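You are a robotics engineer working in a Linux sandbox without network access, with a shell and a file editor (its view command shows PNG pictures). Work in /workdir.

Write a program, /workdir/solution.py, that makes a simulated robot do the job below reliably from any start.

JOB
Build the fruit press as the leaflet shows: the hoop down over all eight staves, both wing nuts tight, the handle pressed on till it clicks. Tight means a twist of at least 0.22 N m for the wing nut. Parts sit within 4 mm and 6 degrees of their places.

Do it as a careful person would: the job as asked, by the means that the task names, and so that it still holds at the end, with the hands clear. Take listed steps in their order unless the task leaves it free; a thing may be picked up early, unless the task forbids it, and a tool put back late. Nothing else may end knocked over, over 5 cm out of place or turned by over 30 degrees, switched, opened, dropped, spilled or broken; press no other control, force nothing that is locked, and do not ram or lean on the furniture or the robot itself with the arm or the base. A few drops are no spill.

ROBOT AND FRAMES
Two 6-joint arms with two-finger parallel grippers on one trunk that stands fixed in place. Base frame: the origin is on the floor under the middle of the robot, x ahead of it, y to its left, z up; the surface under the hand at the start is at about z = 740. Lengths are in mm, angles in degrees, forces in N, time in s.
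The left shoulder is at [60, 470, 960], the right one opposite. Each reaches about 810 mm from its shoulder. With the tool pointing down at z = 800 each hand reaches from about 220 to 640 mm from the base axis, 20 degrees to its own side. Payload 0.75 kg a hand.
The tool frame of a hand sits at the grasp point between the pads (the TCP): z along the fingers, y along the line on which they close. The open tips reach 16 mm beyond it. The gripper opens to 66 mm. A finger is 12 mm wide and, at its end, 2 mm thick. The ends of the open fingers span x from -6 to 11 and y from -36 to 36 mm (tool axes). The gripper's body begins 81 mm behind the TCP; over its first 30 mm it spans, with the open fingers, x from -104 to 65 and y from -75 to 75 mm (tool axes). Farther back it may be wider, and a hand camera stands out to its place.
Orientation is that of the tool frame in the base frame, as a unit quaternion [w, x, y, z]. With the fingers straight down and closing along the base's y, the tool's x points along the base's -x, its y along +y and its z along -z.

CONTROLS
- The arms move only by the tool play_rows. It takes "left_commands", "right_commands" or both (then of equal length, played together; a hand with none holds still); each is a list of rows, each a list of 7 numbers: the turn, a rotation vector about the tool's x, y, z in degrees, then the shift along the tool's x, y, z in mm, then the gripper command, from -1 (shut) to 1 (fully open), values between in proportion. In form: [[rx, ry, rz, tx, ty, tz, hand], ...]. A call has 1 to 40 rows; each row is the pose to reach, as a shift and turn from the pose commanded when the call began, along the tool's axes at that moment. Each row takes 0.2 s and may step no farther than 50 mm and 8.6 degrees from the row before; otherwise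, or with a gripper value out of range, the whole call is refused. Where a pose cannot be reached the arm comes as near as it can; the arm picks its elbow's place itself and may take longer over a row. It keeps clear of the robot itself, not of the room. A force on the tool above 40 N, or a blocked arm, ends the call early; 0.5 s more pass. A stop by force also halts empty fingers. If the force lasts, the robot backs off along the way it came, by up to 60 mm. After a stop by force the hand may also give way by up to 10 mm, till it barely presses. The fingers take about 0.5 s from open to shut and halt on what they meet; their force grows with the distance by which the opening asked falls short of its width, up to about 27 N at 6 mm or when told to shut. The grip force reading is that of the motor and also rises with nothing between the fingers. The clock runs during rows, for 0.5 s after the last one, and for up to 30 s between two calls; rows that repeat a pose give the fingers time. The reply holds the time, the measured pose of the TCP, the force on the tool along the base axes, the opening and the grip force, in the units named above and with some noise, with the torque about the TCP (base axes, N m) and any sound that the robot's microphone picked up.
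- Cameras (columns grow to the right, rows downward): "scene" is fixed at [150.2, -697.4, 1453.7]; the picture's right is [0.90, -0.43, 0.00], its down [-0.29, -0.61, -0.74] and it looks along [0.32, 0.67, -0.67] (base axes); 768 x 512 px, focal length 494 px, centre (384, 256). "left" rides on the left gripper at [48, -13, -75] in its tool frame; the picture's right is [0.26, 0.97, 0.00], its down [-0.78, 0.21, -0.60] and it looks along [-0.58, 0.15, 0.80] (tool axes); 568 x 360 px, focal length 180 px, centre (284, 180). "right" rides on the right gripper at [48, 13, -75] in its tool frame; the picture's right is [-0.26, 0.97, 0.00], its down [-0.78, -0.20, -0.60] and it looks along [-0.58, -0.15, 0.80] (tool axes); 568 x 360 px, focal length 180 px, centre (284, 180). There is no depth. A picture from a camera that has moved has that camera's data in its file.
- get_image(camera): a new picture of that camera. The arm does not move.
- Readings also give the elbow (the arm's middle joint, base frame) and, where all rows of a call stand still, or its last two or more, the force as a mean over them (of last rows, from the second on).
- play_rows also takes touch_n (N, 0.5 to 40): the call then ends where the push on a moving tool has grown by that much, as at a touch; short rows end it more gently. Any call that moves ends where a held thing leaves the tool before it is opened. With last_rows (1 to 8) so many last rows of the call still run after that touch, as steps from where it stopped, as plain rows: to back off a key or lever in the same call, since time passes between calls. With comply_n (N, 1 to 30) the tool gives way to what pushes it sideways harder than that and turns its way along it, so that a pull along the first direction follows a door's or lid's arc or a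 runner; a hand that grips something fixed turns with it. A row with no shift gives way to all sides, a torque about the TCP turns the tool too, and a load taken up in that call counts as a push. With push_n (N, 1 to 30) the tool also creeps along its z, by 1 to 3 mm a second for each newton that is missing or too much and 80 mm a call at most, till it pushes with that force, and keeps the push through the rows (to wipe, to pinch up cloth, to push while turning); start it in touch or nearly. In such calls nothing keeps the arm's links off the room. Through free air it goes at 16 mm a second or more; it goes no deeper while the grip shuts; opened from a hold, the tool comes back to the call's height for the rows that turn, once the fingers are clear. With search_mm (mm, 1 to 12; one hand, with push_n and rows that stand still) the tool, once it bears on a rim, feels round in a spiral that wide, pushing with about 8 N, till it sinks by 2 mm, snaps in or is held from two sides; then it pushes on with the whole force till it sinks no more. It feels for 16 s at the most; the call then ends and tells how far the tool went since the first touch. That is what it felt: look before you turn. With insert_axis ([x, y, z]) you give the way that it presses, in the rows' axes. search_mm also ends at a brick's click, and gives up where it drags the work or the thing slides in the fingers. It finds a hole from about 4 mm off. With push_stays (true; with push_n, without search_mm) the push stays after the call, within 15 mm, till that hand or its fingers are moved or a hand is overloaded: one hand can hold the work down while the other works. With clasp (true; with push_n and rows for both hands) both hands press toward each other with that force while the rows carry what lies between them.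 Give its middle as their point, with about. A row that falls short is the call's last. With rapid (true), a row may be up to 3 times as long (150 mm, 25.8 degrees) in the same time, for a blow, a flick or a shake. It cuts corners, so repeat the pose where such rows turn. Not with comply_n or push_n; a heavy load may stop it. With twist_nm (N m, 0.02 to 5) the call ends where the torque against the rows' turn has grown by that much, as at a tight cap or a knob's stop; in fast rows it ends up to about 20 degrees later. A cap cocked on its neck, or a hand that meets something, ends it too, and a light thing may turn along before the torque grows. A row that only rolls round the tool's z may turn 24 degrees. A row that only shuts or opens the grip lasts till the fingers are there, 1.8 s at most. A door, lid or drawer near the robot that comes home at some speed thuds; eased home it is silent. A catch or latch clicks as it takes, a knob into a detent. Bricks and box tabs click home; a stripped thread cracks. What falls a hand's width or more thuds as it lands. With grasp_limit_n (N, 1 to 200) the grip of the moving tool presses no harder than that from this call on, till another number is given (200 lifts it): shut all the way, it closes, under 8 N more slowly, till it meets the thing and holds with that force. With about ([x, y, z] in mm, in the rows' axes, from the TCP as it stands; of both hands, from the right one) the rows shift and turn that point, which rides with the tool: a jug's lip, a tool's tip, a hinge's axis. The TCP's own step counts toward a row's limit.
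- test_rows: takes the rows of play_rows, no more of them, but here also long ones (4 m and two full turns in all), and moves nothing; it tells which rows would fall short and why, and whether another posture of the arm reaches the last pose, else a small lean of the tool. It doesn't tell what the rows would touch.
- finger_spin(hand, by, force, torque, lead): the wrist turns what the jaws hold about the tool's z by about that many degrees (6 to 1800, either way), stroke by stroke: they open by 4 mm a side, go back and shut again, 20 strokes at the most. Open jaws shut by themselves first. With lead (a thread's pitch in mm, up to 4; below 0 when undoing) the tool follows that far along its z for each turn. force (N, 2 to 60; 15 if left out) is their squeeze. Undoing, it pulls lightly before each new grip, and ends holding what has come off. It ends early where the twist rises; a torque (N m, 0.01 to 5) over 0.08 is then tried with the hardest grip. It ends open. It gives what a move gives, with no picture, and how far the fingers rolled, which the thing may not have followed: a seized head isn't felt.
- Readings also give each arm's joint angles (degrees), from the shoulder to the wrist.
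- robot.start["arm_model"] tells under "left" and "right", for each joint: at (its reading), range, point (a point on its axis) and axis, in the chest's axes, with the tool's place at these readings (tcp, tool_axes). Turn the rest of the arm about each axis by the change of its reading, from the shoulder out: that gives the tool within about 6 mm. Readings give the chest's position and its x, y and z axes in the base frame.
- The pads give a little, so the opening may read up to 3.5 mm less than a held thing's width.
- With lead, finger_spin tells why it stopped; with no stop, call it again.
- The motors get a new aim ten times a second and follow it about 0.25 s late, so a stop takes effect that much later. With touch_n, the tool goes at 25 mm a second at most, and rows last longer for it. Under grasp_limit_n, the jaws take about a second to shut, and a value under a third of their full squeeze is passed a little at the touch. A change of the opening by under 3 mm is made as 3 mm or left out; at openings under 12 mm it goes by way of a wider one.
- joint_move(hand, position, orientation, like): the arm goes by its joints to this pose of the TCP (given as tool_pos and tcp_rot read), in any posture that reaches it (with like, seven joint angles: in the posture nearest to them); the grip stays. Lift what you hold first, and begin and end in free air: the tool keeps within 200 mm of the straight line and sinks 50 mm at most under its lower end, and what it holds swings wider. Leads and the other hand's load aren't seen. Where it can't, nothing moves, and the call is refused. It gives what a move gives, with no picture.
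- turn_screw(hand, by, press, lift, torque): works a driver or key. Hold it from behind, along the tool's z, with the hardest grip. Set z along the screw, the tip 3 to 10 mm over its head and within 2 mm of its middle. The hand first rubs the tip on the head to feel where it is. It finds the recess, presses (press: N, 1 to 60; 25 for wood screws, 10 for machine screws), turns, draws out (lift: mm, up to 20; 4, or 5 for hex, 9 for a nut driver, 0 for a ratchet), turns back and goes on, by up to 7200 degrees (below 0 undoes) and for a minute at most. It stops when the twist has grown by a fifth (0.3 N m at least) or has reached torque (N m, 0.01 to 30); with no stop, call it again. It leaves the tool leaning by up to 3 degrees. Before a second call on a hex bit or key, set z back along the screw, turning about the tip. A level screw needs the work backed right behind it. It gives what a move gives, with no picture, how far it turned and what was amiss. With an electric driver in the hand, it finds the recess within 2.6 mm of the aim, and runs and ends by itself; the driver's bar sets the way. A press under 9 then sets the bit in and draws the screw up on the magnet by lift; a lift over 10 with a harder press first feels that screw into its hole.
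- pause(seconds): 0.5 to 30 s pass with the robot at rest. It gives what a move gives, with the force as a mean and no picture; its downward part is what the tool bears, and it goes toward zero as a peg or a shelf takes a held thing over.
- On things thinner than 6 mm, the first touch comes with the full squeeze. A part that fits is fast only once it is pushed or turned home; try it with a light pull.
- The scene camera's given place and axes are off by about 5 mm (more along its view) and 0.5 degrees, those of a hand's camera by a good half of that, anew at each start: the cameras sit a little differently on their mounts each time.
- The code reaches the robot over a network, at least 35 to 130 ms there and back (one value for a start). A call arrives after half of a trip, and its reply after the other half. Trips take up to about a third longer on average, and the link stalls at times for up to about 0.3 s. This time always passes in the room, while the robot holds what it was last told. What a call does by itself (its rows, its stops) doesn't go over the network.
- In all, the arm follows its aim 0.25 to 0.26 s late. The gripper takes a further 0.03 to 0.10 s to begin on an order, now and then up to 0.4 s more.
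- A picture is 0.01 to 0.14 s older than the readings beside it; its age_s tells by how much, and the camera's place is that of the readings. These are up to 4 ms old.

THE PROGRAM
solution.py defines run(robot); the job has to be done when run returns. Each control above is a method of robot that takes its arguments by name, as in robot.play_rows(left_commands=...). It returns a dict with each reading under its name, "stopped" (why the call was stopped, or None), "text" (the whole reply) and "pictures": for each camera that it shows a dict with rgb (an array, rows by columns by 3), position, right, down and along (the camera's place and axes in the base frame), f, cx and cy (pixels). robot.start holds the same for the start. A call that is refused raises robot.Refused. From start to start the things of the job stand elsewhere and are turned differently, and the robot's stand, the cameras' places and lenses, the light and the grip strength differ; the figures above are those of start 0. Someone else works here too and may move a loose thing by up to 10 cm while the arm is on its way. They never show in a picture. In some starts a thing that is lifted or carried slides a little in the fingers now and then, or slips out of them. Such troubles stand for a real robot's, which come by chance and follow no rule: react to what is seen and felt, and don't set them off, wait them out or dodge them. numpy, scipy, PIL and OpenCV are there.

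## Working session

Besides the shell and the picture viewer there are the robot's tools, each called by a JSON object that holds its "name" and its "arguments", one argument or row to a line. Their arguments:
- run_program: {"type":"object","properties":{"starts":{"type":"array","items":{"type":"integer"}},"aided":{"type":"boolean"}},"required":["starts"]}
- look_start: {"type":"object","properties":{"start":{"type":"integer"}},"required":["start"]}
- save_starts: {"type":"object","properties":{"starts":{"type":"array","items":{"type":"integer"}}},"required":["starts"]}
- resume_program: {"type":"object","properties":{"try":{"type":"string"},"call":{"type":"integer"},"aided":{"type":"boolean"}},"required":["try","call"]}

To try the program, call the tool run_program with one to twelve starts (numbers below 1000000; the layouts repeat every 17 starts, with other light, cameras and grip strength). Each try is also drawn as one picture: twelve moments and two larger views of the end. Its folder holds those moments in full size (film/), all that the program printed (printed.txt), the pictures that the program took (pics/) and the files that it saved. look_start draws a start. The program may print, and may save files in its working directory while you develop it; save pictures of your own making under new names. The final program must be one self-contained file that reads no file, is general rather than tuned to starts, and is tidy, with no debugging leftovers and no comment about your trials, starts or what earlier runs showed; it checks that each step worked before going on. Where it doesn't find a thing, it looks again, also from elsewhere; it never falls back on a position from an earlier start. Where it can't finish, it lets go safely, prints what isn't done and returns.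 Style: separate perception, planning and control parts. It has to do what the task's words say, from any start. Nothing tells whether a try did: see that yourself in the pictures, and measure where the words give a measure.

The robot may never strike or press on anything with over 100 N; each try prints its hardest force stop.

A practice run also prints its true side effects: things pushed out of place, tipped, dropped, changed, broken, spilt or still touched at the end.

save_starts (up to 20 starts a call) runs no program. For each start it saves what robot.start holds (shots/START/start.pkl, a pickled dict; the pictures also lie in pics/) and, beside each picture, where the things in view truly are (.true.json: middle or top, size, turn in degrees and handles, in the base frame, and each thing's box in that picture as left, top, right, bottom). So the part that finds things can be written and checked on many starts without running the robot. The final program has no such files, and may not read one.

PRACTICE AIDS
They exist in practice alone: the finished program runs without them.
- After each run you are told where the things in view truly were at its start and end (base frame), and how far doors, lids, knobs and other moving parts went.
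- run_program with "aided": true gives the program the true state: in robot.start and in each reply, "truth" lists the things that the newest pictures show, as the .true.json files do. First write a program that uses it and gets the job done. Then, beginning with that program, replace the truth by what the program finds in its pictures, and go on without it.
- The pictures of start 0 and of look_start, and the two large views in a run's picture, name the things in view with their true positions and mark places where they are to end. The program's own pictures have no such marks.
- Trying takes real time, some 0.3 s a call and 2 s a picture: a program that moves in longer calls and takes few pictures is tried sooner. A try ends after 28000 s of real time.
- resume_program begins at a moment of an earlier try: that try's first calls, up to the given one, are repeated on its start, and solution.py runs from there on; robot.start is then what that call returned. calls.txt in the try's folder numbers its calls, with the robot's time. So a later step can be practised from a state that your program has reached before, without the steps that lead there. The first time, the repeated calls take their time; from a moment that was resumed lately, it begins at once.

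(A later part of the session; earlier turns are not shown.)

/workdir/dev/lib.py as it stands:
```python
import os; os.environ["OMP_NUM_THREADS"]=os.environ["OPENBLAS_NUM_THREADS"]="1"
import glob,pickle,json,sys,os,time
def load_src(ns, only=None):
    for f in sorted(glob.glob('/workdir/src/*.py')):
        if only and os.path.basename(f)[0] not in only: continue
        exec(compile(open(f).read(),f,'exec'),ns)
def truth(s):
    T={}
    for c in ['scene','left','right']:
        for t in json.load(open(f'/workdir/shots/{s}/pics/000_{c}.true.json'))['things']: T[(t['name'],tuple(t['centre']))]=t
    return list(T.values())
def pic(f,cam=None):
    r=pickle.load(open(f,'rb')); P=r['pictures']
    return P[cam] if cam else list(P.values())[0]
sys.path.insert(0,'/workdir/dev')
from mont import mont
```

```bash
cd /workdir && cat src/j_job.py dev/devtools.py dev/dry.py dev/e12.py dev/build.sh dev/show.py dev/ed.py
```

```text
# =============================================================================
# The job's steps
# =============================================================================

class Job:
    """The steps of the leaflet, after those that bring the work within reach."""

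    def __init__(self, robot):
        self.hands = Hands(robot)
        self.steps = [(self.find_parts, "finding the parts"), (self.lay_out_nuts, "laying out the nuts"),
                      (self.draw_foot, "drawing the foot near"), (self.fit_disc, "the strainer disc"),
                      (self.fit_staves, "the staves"), (self.fit_hoop, "the hoop"), (self.fit_head, "the head"),
                      (self.fit_nuts, "the wing nuts"), (self.fit_handle, "the handle")]

    def one(self, name):
        return self.hands.all(name)[0]

    def run(self):
        try:
            while self.steps:
                self.persist(self.steps[0][0])
                self.steps.pop(0)
            print("The press is built.")
        except Unfinished as reason:
            print(f"Stopped, because {reason}. Not done: {', '.join(name for _, name in self.steps)}.")
        for arm in self.hands.arms.values():
            try:
                self.hands.park(arm)
            except Trouble as trouble:
                print(f"The {arm.hand} hand stays where it is: {trouble}.")

    def persist(self, step):
        for _ in range(4):
            try:
                return step()
            except Trouble as trouble:
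                print(f"Trying again: {trouble}.")
                self.hands.recover()
        raise Unfinished("a step failed four times")

    def find_parts(self):
        hands, middle = self.hands, np.array([480.0, 0.0, TABLE_Z + 130])
        for arm in hands.arms.values():
            arm.find_mount()
            arm.jump(inverse(arm.hand, parked(arm.hand)))
        hands.things, views = [], hands.survey()
        for doubts in ({"shifts": 5.0, "turns": 3.0}, {}):
            foot = find(KINDS["foot"], views, [], **doubts)
            errors = foot and calibrate(views, foot)
        if not errors:
            raise Trouble("the foot is not seen well enough")
        for hand in HANDS:
            hands.arms[hand].errors = errors[hand]
        hands.things, hands.front = [foot], table_front(views)
        for name in ("rack", "head", "hoop", "handle", "nut", "nut", "disc"):
            thing = find(KINDS[name], views, hands.things) or hands.search(KINDS[name], hands.things, middle, views)
            hands.things.append(thing)
            for slot in slots(thing) if name == "rack" else ():
                hands.things.append(Thing(KINDS["stave"], slot[0].place))
                hands.things[-1].put(slot[0].place, thing, slot[0].entry)
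        for thing in hands.things:
            thing.doubt = 2.0 if thing.seat else 6.0

    def put_aside(self, thing, sides, path):
        """Stands a thing off the foot's path, where one of these hands can take it; tells whether that could be done."""
        hands = self.hands
        places = [berth for hand in sides for group in handy_places(
            thing, hand, hands.others(thing), hands.front, UPRIGHT, swept(path)) for berth in group]
        try:
            hands.bring(thing, places)
        except OutOfReach:
            return False
        return True

    def lay_out_nuts(self):
        """Stands one nut up on either side, while things can still be handed across the middle of the table."""
        path = [(*spot, yaw) for y in (-60, 40) for yaw in (60, 90, 120)
                for spot in np.linspace(planar(self.one("foot").place)[:2], (STATION[0], y), 5)]
        for hand, nut in zip(HANDS, sorted(self.hands.all("nut"), key=lambda nut: -nut.centre[1])):
            self.put_aside(nut, [hand], path)

    def draw_foot(self):
        """Draws the foot to where both its posts can be reached from above."""
        hands, foot, rack = self.hands, self.one("foot"), self.one("rack")
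        fixed = [rack, *hands.all("stave")]
        for _ in range(10):
            plan = plan_draw(foot, fixed, hands.others(foot, *fixed), nearest_hand(rack.centre), hands.front)
            if not plan:
                return
            stance, path, in_the_way = plan
            for thing in in_the_way:
                sides = [nearest_hand(thing.centre)] if thing.name == "nut" else HANDS
                if not self.put_aside(thing, sides, [*path, STATION]):
                    fixed.append(thing)
            if not in_the_way:
                hands.draw(foot, stance, path)

    def fit_disc(self):
        disc = self.one("disc")
        self.hands.bring(disc, berths(disc.kind, self.one("foot"), shift(z=FLOOR_Z), WALL_TOP - FLOOR_Z))

    def fit_staves(self):
        """Fills every other pocket first, the far ones before the near ones."""
        hands, foot = self.hands, self.one("foot")
        shoulder = SHOULDER[nearest_hand(self.one("rack").centre)]
        ring, fitted = pockets(foot), []
        for k in sorted(range(8), key=lambda k: (k % 2, -norm(ring[k][0].place[:3, 3] - shoulder))):
            def effort(stave):
                holds = all_holds(stave.kind)
                cost = plan_transfer(stave, ring[k], list, hands.others(stave), holds, holds, np.inf)[0]
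                return min(cost, 100) - norm(stave.centre - shoulder) / 40

            if not any(ring[k][0].holds(stave) for stave in hands.all("stave")):
                loose = [stave for stave in hands.all("stave") if stave.seat is not foot]
                hands.bring(min(loose, key=effort), ring[k])

    def fit_hoop(self):
        foot = self.one("foot")
        self.hands.bring(self.one("hoop"), [Berth(foot, rot_z(22.5) @ same @ shift(z=HOOP_Z), 15) for same in turns(8)])

    def fit_head(self):
        head = self.one("head")
        self.hands.bring(head, berths(head.kind, self.one("foot"), shift(z=SHOULDER_Z - BAR_LOW), POST_TOP - SHOULDER_Z))

    def fit_nuts(self):
        hands, foot = self.hands, self.one("foot")
        upright = next(grasp for grasp in KINDS["nut"].grasps if grasp.lean == 0)
        for x in (POST_X, -POST_X):
            post = [Berth(foot, shift(x, 0, POST_TOP - 5) @ same, 5) for same in turns(18)]
            hand = nearest_hand(post[0].place[:3, 3])
            nut = min(hands.all("nut"), key=lambda nut: (not post[0].holds(nut), nut.seat is foot,
                                                         norm(nut.centre - SHOULDER[hand])))
            if not post[0].holds(nut):
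                hands.bring(nut, post, {(hand, upright): 0.0})
            if not nut.fast:
                hands.travel(hands.arms[hand], outward(hand, nut.place[:3, 3] + 45 * UP, roll=-75))
                hands.screw(hands.arms[hand], nut, self.one("head"))
                nut.fast = True

    def fit_handle(self):
        handle, head = self.one("handle"), self.one("head")
        self.hands.bring(handle, berths(handle.kind, head, shift(z=PEG_TOP - 8), 8))
        self.hands.press(handle)


def run(robot):
    Job(robot).run()


import pickle, time, os, glob, re
np.set_printoptions(precision=1, suppress=True, linewidth=200)
exec(open('/workdir/dev/world.py').read())
class Spy:
    """Wraps the robot: logs every call, keeps the newest truth."""
    def __init__(s, robot):
        global SPY; SPY=s
        s.r=robot; s.start=robot.start; s.Refused=robot.Refused; s.truth=robot.start.get('truth'); s.n=0; s.out=open('log.txt','w')
    def __getattr__(s, name):
        def f(**k):
            r=getattr(s.r,name)(**k); s.n+=1
            if 'truth' in r: s.truth=r['truth']
            extra=[l for l in r['text'].split('\n') if not re.match(r'(left|right)_|chest|t:|taken|(left|right) joints allow|stops so far|every row',l)]
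            keys=[k for k in r if not re.match(r'(left|right)_|chest|t$|text|stopped|pictures|truth',k)]
            if extra or keys: log('   #',name,extra,{k:r[k] for k in keys})
            return r
        return f
def log(*a): _print(SPY.n,*[round(float(x),2) if isinstance(x,(float,np.floating)) else x for x in a],file=SPY.out,flush=True)
_print=print
def print(*a): log('!!',*a); _print(SPY.n,*a,flush=True)
def keep(view,name,**k):
    ok,png=cv2.imencode('.png',view.rgb.astype(np.uint8))
    pickle.dump(dict(png=png,camera=view.camera,tool=view.tool,gap=view.gap,f=view.f,middle=view.middle,hand=view.hand,joints=view.joints,truth=SPY.truth,**k),open(name+'.view','wb'))
def shape_name(s): return [k for k in KINDS if KINDS[k].shape is s][0]
def tr(name,near):
    L=sorted([t for t in SPY.truth or [] if NAMES.get(t['name'])==name],key=lambda t:norm(t['centre']-near))[:1]
    return [(t['centre'],t['yaw'],t['tilt']) for t in L]
QUIET=[0]
def wrapf(owner,name,before=None,after=None,quiet=False):
    f=owner[name] if isinstance(owner,dict) else getattr(owner,name)
    def g(*a,**k):
        if before: before(*a,**k)
        QUIET[0]+=quiet
        try: r=f(*a,**k)
        finally: QUIET[0]-=quiet
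        if after: after(r,*a,**k)
        return r
    if isinstance(owner,dict): owner[name]=g
    else: setattr(owner,name,g)
G=globals()
def a_track(f,view,thing,others,*a,**k):
    if QUIET[0]: return
    log('track',thing.name,f.support,int(f.seen),'moved',apply(f.place,thing.shape.centre)-thing.centre,turn_of(f.place@inv(thing.place)))
    keep(view,f'{SPY.n:04d}_{thing.name}',kind=thing.name,prior=thing.place,rest=thing.rest,doubt=thing.doubt,place=f.place,others=[(shape_name(s),p) for s,p in others],hidden=np.packbits(view.hidden))
def a_held(f,view,thing,grasp,held):
    log('held',thing.name,f.support,int(f.seen),twist(inv(view.tool)@f.place@grasp.tool))
    keep(view,f'{SPY.n:04d}_held_{thing.name}',kind=thing.name,prior=view.tool@held,grasp=grasp.tool,place=f.place,others=[])
def a_spun(f,view,nut,*a):
    log('spun',f.support,f.place[:3,3],heading(f.place[:2,0]),tr('nut',nut.centre)); keep(view,f'{SPY.n:04d}_spun',kind='nut',prior=nut.place,place=f.place,others=[])
def a_find(t,kind,views,things,**k):
    log('find',kind.name,len(views),t and (t.centre,round(heading(t.place[:2,0])),round(angle_between(t.place[:3,2],UP)),tr(kind.name,t.centre)))
    for v in views:
        if not hasattr(v,'kept'): v.kept=1; keep(v,f'{v.n:04d}_look')
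def a_look(v,*a): v.n=SPY.n
wrapf(G,'track',after=a_track); wrapf(G,'track_held',after=a_held); wrapf(G,'track_spun',after=a_spun); wrapf(G,'find',after=a_find,quiet=True)
wrapf(G,'calibrate',after=lambda e,*a:log('errors',e),quiet=True); wrapf(Arm,'look',after=a_look)
def a_step(r,arm,target,*a,**k):
    p=apply(arm.held,(0,0,0)) if arm.load else FINGERTIP
    log('  step to',apply(target,p),'miss',arm.miss(target,p),'F',arm.force,'gap',arm.gap)
wrapf(Arm,'step',after=a_step)
wrapf(Arm,'grip',after=lambda r,arm,o,**k:log('  grip',o,r))
wrapf(Arm,'roll',after=lambda r,arm,*a,**k:log('  roll',arm.rolled,SENSE[arm.hand]*arm.joints[5],'T',arm.torque,'F',arm.force,'z',apply(arm.tool,(0,0,16))))
wrapf(Arm,'haul',after=lambda r,arm,t,f:log('  haul',f,arm.force,apply(arm.tool,FINGERTIP)))
wrapf(Hands,'grasp',before=lambda H,t,s:log('== GRASP',t.name,s.hand,s.grasp.name,s.grasp.lean,s.grasp.skew,'cost',s.cost,'open',s.opening,t.centre))
wrapf(Hands,'leave',before=lambda H,s:log('== LEAVE',s.berth.base and s.berth.base.name,'cost',s.cost,'open',s.opening,s.place[:3,3]))
def a_check(r,H,arm,t): log('== LEFT',t.name,t.centre,round(heading(t.place[:2,0])),tr(t.name,t.centre),'foot',tr('foot',t.centre))
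wrapf(Hands,'check',after=a_check)
def save(J):
    H=J.hands; T=H.things
    things=[{**{k:v for k,v in t.__dict__.items() if k not in('kind','shape','seat')},'seat':T.index(t.seat) if t.seat else None} for t in T]
    arms={h:{k:v for k,v in a.__dict__.items() if k not in('robot','load','grasp','reply')} for h,a in H.arms.items()}
    pickle.dump(dict(things=things,arms=arms,front=H.front,steps=len(J.steps),n=SPY.n),open(f'ckpt_{SPY.n}.pkl','wb')); log('checkpoint')
wrapf(G,'plan_transfer',before=lambda *a:(save(JOB) if SPY.n!=getattr(JOB,'saved',0) and not any(x.load for x in JOB.hands.arms.values()) else 0,setattr(JOB,'saved',SPY.n)))
wrapf(Job,'persist',before=lambda J,step:(log('===== STEP',step.__name__),J.hands.things and save(J)))
wrapf(Hands,'screw',before=lambda *a:save(JOB)); wrapf(Hands,'draw',before=lambda *a:save(JOB))
def run(robot):
    global JOB
    robot=Spy(robot)
    if robot.start.get('t',9)<1: JOB=Job(robot)
    else:
        d=pickle.load(open('/workdir/runs/'+open('/workdir/dev/resume.txt').read().strip(),'rb')); SPY.n=d['n']
        Arm.__init__=lambda s,r,h:s.__dict__.update(d['arms'][h],robot=r,load=None,grasp=None)
        JOB=Job(robot); H=JOB.hands; H.front=d['front']; JOB.steps=JOB.steps[-d['steps']:]
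        H.things=[Thing(KINDS[t['name']],t['place']) for t in d['things']]
        for t,p in zip(H.things,d['things']): t.__dict__.update(p); t.seat=None if p['seat'] is None else H.things[p['seat']]
    t0=time.process_time()
    try: JOB.run()
    finally: log('cpu',time.process_time()-t0)
"""Plan-only dry run: dry.py starts..."""
exec(open('calib.py').read())
exec(open('world.py').read())
FRONT={0:216,1:216,2:222,3:202,4:262,5:262,6:212,7:266,8:222}
class DryArm:
    def __init__(s,robot,h): s.hand=h; s.tool=parked(h); s.load=None; s.opening=s.gap=66
    def joints_for(s,t): return inverse(s.hand,t)
    def glide(s,r): s.tool=forward(s.hand,r[-1])
    def withdraw(s): pass
Arm=DryArm
OUT=[]
def take(self,t,st):
    a=self.arms[st.hand]; a.opening=st.opening; t.place=st.place; self.travel(a,st.tools[3]); a.tool=st.tools[1]; a.load=t; OUT.append(f'skew{st.grasp.skew}') if st.grasp.skew else 0; a.grasp=st.grasp; a.held=inv(st.grasp.tool); a.gap=st.grasp.width; t.seat=None; self.c=st.cost
def leave(self,st):
    a=self.arms[st.hand]; t=a.load; self.travel(a,st.tools[1]); t.put(st.place,st.berth.base,st.berth.entry); a.load=None; a.tool=st.tools[3]; a.opening=st.opening
    OUT.append(f"{t.name[:4]}:{st.hand[0]}{st.grasp.name[0]}{st.grasp.lean}({self.c:.0f},{st.cost:.0f})"+('' if st.berth.base else f'@{t.centre[0]:.0f},{t.centre[1]:.0f}'))
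def draw_(self,foot,st,path):
    a=self.arms[st.hand]; a.opening=st.opening; self.travel(a,st.tools[3]); foot.place=on_table(*path[-1]+RNG.normal(size=3)*(4,4,4)); a.tool=foot.place@st.grasp.tool@shift(z=-55); OUT.append(f'draw:{st.hand[0]}{planar(foot.place).round().astype(int).tolist()}')
Hands.take,Hands.leave,Hands.draw=take,leave,draw_
def screw(self,a,n,h): OUT.append(f'screw{stretch(a.hand,a.tool):.0f}')
Hands.screw=screw; Hands.press=lambda *a:None
_go=Hands.go
def go(self,arm,target):
    try: _go(self,arm,target)
    except Trouble:
        cl=cloud_of(self.others(arm.load)); sol=gripper_solid(arm.hand,round(arm.opening))
        print('noway',arm.hand,arm.load and arm.load.name,OUT[-1],[(T[:3,3],inverse(arm.hand,T),sol.clearance(T,cl,30),arm_clearance(arm.hand,inverse(arm.hand,T),sol,cl,30)) for T in (arm.tool,target)]); raise
Hands.go=go
def world(s):
    W=world_from_truth(truth(s%17)); rack=[t for t in W if t.name=='rack'][0]; W=[t for t in W if t.name!='stave']
    for g in slots(rack): t=Thing(KINDS['stave'],g[0].place); t.put(g[0].place,rack,g[0].entry); W.append(t)
    return W
if __name__=='__main__':
  for s in map(int,sys.argv[1:]):
    RNG=np.random.default_rng(s); J=Job(None); J.hands.things=world(s); J.hands.front=FRONT.get(s%17,240); J.steps.pop(0); OUT.clear(); t0=time.time(); J.run()
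    print(s,' '.join(OUT),round(time.time()-t0),flush=True)
def press(H,t):
    save(JOB)
    top=apply(t.place,(0,0,23)); h=nearest_hand(top); arm=H.arms[h]
    for lean in range(0,40,2):
        T=outward(h,top,lean)@shift(*-FINGERTIP)
        if stretch(h,shift(z=30)@T)<580: break
    log('press',h,lean); arm.grip(0); H.travel(arm,shift(z=30)@T); H.observe(arm.look(),t,arm,shifts=3); T[:3,3]+=apply(t.place,(0,0,23))-top
    arm.settle(shift(z=6)@T)
    for z in range(2,-30,-2):
        try: arm.step(shift(z=z)@T,gain=0)
        except Stopped as e: log(e); break
        arm.look(); log('z',z,tr('handle',t.centre))
        if arm.force[2]>33: break
    arm.ease(); arm.step(shift(z=30)@T); H.observe(arm.look(),t,arm,shifts=3); log(tr('handle',t.centre),tr('head',t.centre),t.place[:3,3],t.seat.place[:3,3])
Hands.press=press
#!/bin/bash
# build.sh [extra files...] -> solution.py
cd /workdir; cat src/*.py "$@" > solution.py; python3 -c "import ast;ast.parse(open('solution.py').read())" && wc -l solution.py
"""show.py run cols pattern... : overlays of saved fits"""
from calib import *
def rundir(r): return sorted(glob.glob(f'/workdir/runs/{r}*'))[-1]
if __name__=='__main__':
    d=rundir(sys.argv[1]); cols=int(sys.argv[2]); ims=[]
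    for pat in sys.argv[3:]:
        full=pat.endswith('!'); pat=pat.rstrip('!')
        for f in sorted(glob.glob(f'{d}/{pat}*.view')):
            v=loadview(f); D=v.d
            if 'hidden' in D: v.hidden=np.unpackbits(D['hidden'])[:v.hidden.size].reshape(v.size)
            W=1500//cols
            im=draw(v,[(KINDS[D['kind']].shape,D['place'])] if 'kind' in D else [],others=[(KINDS[k].shape,p) for k,p in D.get('others',[])],maxw=(W,W*.75),pad=25,box=(0,0,v.size[1],v.size[0]) if full else None)
            cv2.putText(im,os.path.basename(f)[:-5],(3,14),0,.5,(255,255,0),1); ims.append(im)
    tile(ims,cols)
def sub(f,a,b):
    s=open(f).read(); assert s.count(a)>=1,(f,a); open(f,'w').write(s.replace(a,b,1))
```

View /workdir/start0/pics/000_scene.png

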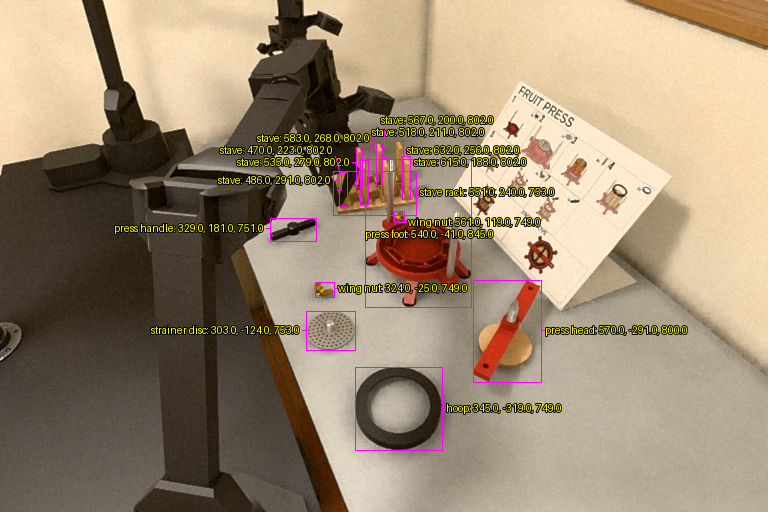

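```bash
cd /workdir && ls runs | tail -20 && cat dev/calib.py dev/world.py && cat dev/e9.py dev/e8.py
```

```text
030_start13
031_start13
032_start13
033_start0
033_start1
033_start10
033_start11
033_start2
033_start3
033_start4
033_start5
033_start6
033_start7
033_start8
033_start9
034_start0
034_start10
034_start3
034_start6
035_start10
from lib import *
load_src(globals())
np.set_printoptions(precision=2,suppress=True,linewidth=200)
def qp(r,h): q=r[h+'_tcp_rot']; return pose(Rotation.from_quat([*q[1:],q[0]]).as_matrix(), r[h+'_tool_pos'])
def draw(view,items,sc=3,box=None,gamma=.7,others=(),pad=12,maxw=None):
    im=(255*(view.rgb[:,:,::-1]/255.)**gamma).astype(np.uint8)
    os_=[Outline(view,s,T,2,[x for x in items if x[1] is not T]+list(others)) for s,T in items]
    os2=[(o,T) for o,(s,T) in zip(os_,items) if o.count]
    if box is None:
        if os2:
            P=np.vstack([o.pixels for o,T in os2]); x0,y0=np.maximum(P.min(0)-pad,0).astype(int); x1,y1=(P.max(0)+pad).astype(int)
        else: x0,y0,x1,y1=0,0,568,360
    else: x0,y0,x1,y1=box
    im=im[y0:y1,x0:x1]
    if maxw: sc=min(maxw[0]/im.shape[1],maxw[1]/im.shape[0])
    im=cv2.resize(im,None,fx=sc,fy=sc,interpolation=cv2.INTER_CUBIC)
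    for o,T in os2:
        w=o.match(T,.7)[1]/np.maximum(o.weight,1e-6)
        for p,ww in zip(o.pixels,w):
            c=((p-(x0,y0)+.5)*sc-.5)*16
            cv2.circle(im,(int(c[0]),int(c[1])),14,(0,255,0) if ww>.5 else (255,0,255),-1,cv2.LINE_AA,4)
    return im
def calibrate(build,par,obs,free,blurs=(3,2,1.5,1,1,.8,.8),spacing=2.5,sig=4.,verbose=True):
    """obs: list of dict(views, place, prior, cov, others, sub=[T...])"""
    par=dict(par); p0=dict(par); n=len(free)
    for blur in blurs:
        S=Shape(build(par),spacing)
        dV=[]
        for k in free:
            q=dict(par); q[k]+=.01
            V=np.vstack([b[0] for _,b in build(q)]); d=(V-S.vertices)/.01
            dV.append(d[S.ends[:,0]]*(1-S.share[:,None])+d[S.ends[:,1]]*S.share[:,None])
        dV=np.array(dV)
        H=np.eye(n)/sig**2; g=np.array([p0[k]-par[k] for k in free])/sig**2; sup=[]
        for o in obs:
            F=Fit(o['views'],S,o['prior'],o['cov'],o.get('others',()),start=o['place'],blurs=(blur,)); o['place']=F.place; o['fit']=F; sup.append(F.support)
            K=inv(o['cov']); A=K.copy(); a=-K@twist(inv(o['prior'])@F.place); B=np.zeros((6,n))
            for ol in F.outlines:
                gaps,w=ol.match(F.place,blur*.7); w=w/max(blur,1)**2; J=ol.jacobian(F.place)
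                Jp=np.einsum('nj,knj->nk',J[:,:3],dV[:,ol.index])
                A+=J.T@(J*w[:,None]); a+=J.T@(gaps*w); B+=J.T@(Jp*w[:,None]); H+=Jp.T@(Jp*w[:,None]); g+=Jp.T@(gaps*w)
            H-=B.T@inv(A)@B; g-=B.T@inv(A)@a; o['sch']=(inv(A),a,B)
        dx=np.linalg.solve(H,g)
        for o in obs: Ai,a,B=o['sch']; o['place']=o['place']@untwist(Ai@(a-B@dx))
        for k,d in zip(free,dx): par[k]+=d
        if verbose: print('blur',blur,'support',np.mean(sup).round(3),'step',np.abs(dx).max().round(2))
    sd=np.sqrt(np.diag(inv(H)))
    print(', '.join(f'{k}={par[k]:.1f}' for k in par)); print('weak:',{k:round(s,1) for k,s in zip(free,sd) if s>.4})
    return par
def mount_of(d,h):
    v=View(d['pictures'][h]); T=qp(d,h)
    F=Fit([v],jaws_shape(d[h+'_finger_gap']),T,spread(T,(2.5,2.5,4),.3,v.camera),blurs=(10,7,5,3,2,1,1))
    return inv(F.place)@v.camera, inv(T)@v.camera   # true, given camera in tool
_mc={}
def hview(run,name,start,gap=66):
    r=pickle.load(open(f'/workdir/runs/{run}/{name}.pkl','rb')); h=list(r['pictures'])[0]; p=r['pictures'][h]
    if (start,h) not in _mc: _mc[start,h]=mount_of(pickle.load(open(f'/workdir/shots/{start}/start.pkl','rb')),h)
    true,given=_mc[start,h]; tool=camera_of(p)@inv(given)
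    v=View(p,tool@true,tool,gap); v.truth=r.get('truth'); v.hand=h
    return v
def tpose(t,off=(0,0)): return on_table(*t['centre'][:2],t['yaw'])@shift(*off)
def thing(L,name): return [t for t in L if t['name']==name]
def loadview(f):
    d=pickle.load(open(f,'rb'))
    if 'png' in d: d['rgb']=cv2.imdecode(d['png'],1)
    v=View(dict(rgb=d['rgb'],f=d['f'],cx=d['middle'][0]+.5,cy=d['middle'][1]+.5),d['camera'],d['tool'],d['gap']); v.d=d
    return v
def tile(ims,cols,out='/workdir/v/a.png'):
    H=max(i.shape[0] for i in ims); W=max(i.shape[1] for i in ims)
    ims=[np.pad(i,((0,H-i.shape[0]+2),(0,W-i.shape[1]+2),(0,0))) for i in ims]
    ims+=[ims[0]*0]*(-len(ims)%cols)
    cv2.imwrite(out,np.vstack([np.hstack(ims[i:i+cols]) for i in range(0,len(ims),cols)]))
NAMES={'press foot':'foot','strainer disc':'disc','stave':'stave','hoop':'hoop','press head':'head','wing nut':'nut','press handle':'handle','stave rack':'rack'}
LYING_NUT=KINDS['nut'].rests[1]
def true_place(t):
    k=NAMES[t['name']]; z=t['foot_top_z'][0]-TABLE_Z
    rest=shift(z=z) if z>1 else np.eye(4)
    if k=='nut' and t['tilt']>60: rest=LYING_NUT
    return on_table(*t['centre'][:2],t['yaw'])@(shift(0,13.5) if k=='foot' else rest),rest
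def world_from_truth(L):
    return [Thing(KINDS[NAMES[t['name']]],*true_place(t)) for t in sorted(L,key=lambda t:t['name']!='press foot') if t['name'] in NAMES]
def rd(arm): 
    r=arm.reply; return 'z',apply(arm.tool,(0,0,16)),'F',arm.force,'T',np.array(r[arm.hand+'_wrist_torque'])*100,'gap',arm.gap,'q6',arm.joints[5],'aim6',arm.aim[5]
def roll(arm,to,step,**k):
    s=SENSE[arm.hand]; to=s*to
    n=int(np.ceil(abs(to-arm.aim[5])/step))
    if n: arm.play([np.r_[arm.aim[:5],q] for q in np.linspace(arm.aim[5],to,n+1)[1:]],**k); arm.wanted=np.r_[arm.wanted[:5],to]
def see_nut(v,t,others):
    f=best_fit(v,NUT,t.place,spread(t.place,(3,3,2),(1,1,200),shift(*t.centre)),others,[t.place@rot_z(a) for a in (0,30,-30,60,-60,90)],(7,4.5,2.8,1.6,.9),.7)
    keep(v,f'{SPY.n:04d}_nut',kind='nut',place=f.place,others=[],truth=SPY.truth); t.place=f.place; log('nut',f.support,f.place[:3,3],heading(f.place[:2,0]),tr('nut',t.centre))
def screw(H,arm,t,bar):
    s=SENSE[arm.hand]
    def axis():
        R=swing(arm.tool[:3,2],-UP)@pose(arm.tool[:3,:3]); return shift(*t.place[:3,3]+(0,0,6.5+16))@R
    for i in range(16):
        arm.grip(66); roll(arm,-75,22); see_nut(arm.look(),t,[])
        off=wrap(heading((inv(arm.tool)@t.place)[:2,0]),180); log('off',off)
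        if abs(off)>30: roll(arm,s*arm.aim[5]+off,22)
        arm.settle(axis(),(0,0,16),across=2,upward=2,tries=6); arm.grip(23); log('shut',*rd(arm))
        try: roll(arm,150,7,twist_nm=.12); log(*rd(arm))
        except Stopped as e: say(i,e,*rd(arm)); break
    for i in range(30):
        if s*arm.aim[5]>160: break
        try: roll(arm,s*arm.aim[5]+4,2)
        except Stopped as e: say(e)
        v=arm.look(); keep(v,f'{SPY.n:04d}_turn'); say(i,*rd(arm),tr('nut',arm.tool[:3,3])[0][1])
        if arm.reply[arm.hand+'_wrist_torque'][2]>.6: break
    roll(arm,s*arm.aim[5]-15,3); v=arm.look(); say(i,*rd(arm),tr('nut',arm.tool[:3,3])[0][1])
    arm.grip(66); arm.step(shift(z=40)@arm.tool)
def run(robot):
    robot=Spy(robot); H=Hands(robot); at=restore(H,robot)
    foot=H.things[0]
    g=Grasp("tips",(0,0,15),90,41,5,0,0)
    if at=='head':
      for k,h in enumerate(('right','left')):
        t=sorted(H.of_kind('nut'),key=lambda t:t.centre[1])[k]
        post=sorted((POST_X,-POST_X),key=lambda x:apply(foot.place,(x,0,0))[1])[k]
        goals=[(foot.place@shift(post,0,POST_TOP-5)@rot_z(a),0) for a in range(0,360,20)]
        goals=[(p,c) for p,c in goals if -110<SENSE[h]*inverse(h,p@g.tool)[5]<-60]
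        p=plan_transfer(t,goals,H.others(t),30,hands=[h],grasps=[g]); say(p.cost,inverse(h,p.leave.tool))
        H.take(t,p.take); arm=H.arms[h]; local=inv(foot.place)@p.leave.place
        goal=lambda: foot.place@local
        H.travel(arm,shift(z=30)@goal()@inv(arm.held)); H.sight(arm,foot)
        arm.settle(shift(z=14)@goal()@inv(arm.held),apply(arm.held,(0,0,0)),across=1.5,upward=3,tries=4); H.sight(arm,foot)
        arm.settle(shift(z=9)@goal()@inv(arm.held),apply(arm.held,(0,0,0)),across=.8,upward=2.5,tries=4)
        say(H.lower(arm,goal(),9,2,(0,0,0))); H.sight(arm,foot); say(*rd(arm),tr('nut'))
        roll(arm,SENSE[h]*arm.aim[5]+180,12); say(*rd(arm)); t.place=arm.tool@arm.held; arm.load=None; t.seat=foot
        screw(H,arm,t,foot.place[2,3]+198.6)
        checkpoint(H,'nut'+h)
def calibrate(H):
    foot=H.things[0]; sightings=[]
    for h,a in H.arms.items():
        a.find_mount(); a.jump(inverse(h,parked(h)))
    for h,a in H.arms.items():
        s=-SENSE[h]; a.opening=66
        for point,roll in (((300,s*330,1060),0),((480,s*270,1050),25),((330,s*110,1050),-30),((290,s*20,1000),20)):
            T=overlooking(h,point,foot.centre-(0,0,60),roll)
            if not reachable(h,T): say('unreachable',point); continue
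            H.travel(a,T); v=a.look(); foot.doubt=3
            f=track(v,foot,nearby(foot,H.things),shifts=4,turns=3)
            if f.support>.5: sightings.append((h,v.joints,inv(v.tool)@f.place))
    E,foot.place=fit_errors(sightings,foot.place)
    for h in HANDS: H.arms[h].errors=E[h]; say(h,E[h])
    say('foot',planar(foot.place),tr('foot'))
def move(H,t,goals,base,entry,lift,**k):
    p=plan_transfer(t,goals,H.others(t),lift,**k)
    if not p: return False
    say('transfer',t.kind.name,p.hand,p.grasp.name,p.grasp.lean,p.cost,p.take.opening,p.leave.opening)
    H.take(t,p.take); H.leave(t,p.leave,base,entry,lift)
    a=H.arms[p.hand]; v=a.look(); f=track(v,t,nearby(t,H.things)); say('left',t.kind.name,f.support,t.centre,tr(t.kind.name,t.centre),tr('foot')); return True
def run(robot):
    robot=Spy(robot); H=Hands(robot); at=restore(H,robot)
    if not at:
        H.things=world_from_truth(robot.truth)
        for t in H.of_kind('stave'): t.seat=H.of_kind('rack')[0]
        calibrate(H); checkpoint(H,'cal'); at='cal'
    foot=H.things[0]
    if at=='cal':
        ko=np.array([(x,y) for x in range(250,600,10) for y in range(-150,150,10)])
        for t,h in zip(sorted(H.of_kind('nut'),key=lambda t:t.centre[1]),('right','left')):
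            for i in range(2):
                if move(H,t,[(p@s,c) for p,c in handy_places(t,h,H.others(t),ko,np.eye(4)) for s in turns(2)],None,0,30): break
                move(H,t,[(p@s,c) for p,c in handy_places(t,h,H.others(t),ko,LYING_NUT) for s in turns(2)],None,0,30)
        checkpoint(H,'nuts'); at='nuts'
    if at=='nuts':
        for i in range(6):
            p=plan_draw(foot,[t for t in H.others(foot) if t.seat is not foot],'left')
            if not p: break
            say('draw',p[0].hand,p[1][-1],[t.kind.name for t in p[2]])
            for t in p[2]:
                ko=np.vstack([apply(on_table(*st),FOOT.cloud[::5])[:,:2] for st in [*p[1],(355,-20,115)]])
                move(H,t,[(q@s,c) for q,c in handy_places(t,'right',H.others(t),ko,np.eye(4))[::5] for s in t.kind.symmetry],None,0,30)
            if not p[2]: H.draw(foot,*p[:2]); say(planar(foot.place),tr('foot'))
        checkpoint(H,'drawn'); at='drawn'
    if at=='drawn':
        t=H.of_kind('disc')[0]; move(H,t,alike(t.kind,foot.place@shift(z=FLOOR_Z)),foot,16,35)
        checkpoint(H,'disc'); at='disc'
    if at=='disc':
        P=[foot.place@rot_z(45*k-90)@shift(0,POCKET_RADIUS,FLOOR_Z) for k in range(8)]
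        far=lambda k:-norm(P[k][:3,3]-SHOULDER['left'])
        for k in sorted((0,2,4,6),key=far)+sorted((1,3,5,7),key=far):
            for t in sorted([t for t in H.of_kind('stave') if t.seat is not foot],key=lambda t:-norm(t.centre-SHOULDER['left'])):
                if move(H,t,alike(t.kind,foot.place@rot_z(45*k-90)@shift(0,POCKET_RADIUS,FLOOR_Z)),foot,16,35): break
            else: say('no plan',k)
        checkpoint(H,'staves'); at='staves'
    if at=='staves':
        P=[foot.place@rot_z(45*k-90)@shift(0,POCKET_RADIUS,FLOOR_Z) for k in range(8)]
        t=min(H.of_kind('stave'),key=lambda t:norm(t.place[:3,3]-P[7][:3,3])); say(move(H,t,alike(t.kind,P[1]),foot,16,35))
        t=[t for t in H.of_kind('stave') if t.seat is not foot][0]; say(move(H,t,alike(t.kind,foot.place@rot_z(45*7-90)@shift(0,POCKET_RADIUS,FLOOR_Z)),foot,16,35))
        t=H.of_kind('hoop')[0]; move(H,t,[(foot.place@rot_z(22.5+45*k)@shift(z=134.8),0) for k in range(8)],foot,15,35)
        checkpoint(H,'hoop'); at='hoop'
    if at=='hoop':
        t=H.of_kind('head')[0]
        for i in range(2):
            try: move(H,t,alike(t.kind,foot.place@shift(z=SHOULDER_Z-BAR_LOW)),foot,25.2,45); break
            except Trouble as e:
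                say(e)
                if 'where' not in str(e): break
                robot.get_image(camera='scene'); t.place=true_place(thing_(robot.truth,'press head')[0])[0]
        checkpoint(H,'head'); at='head'
```

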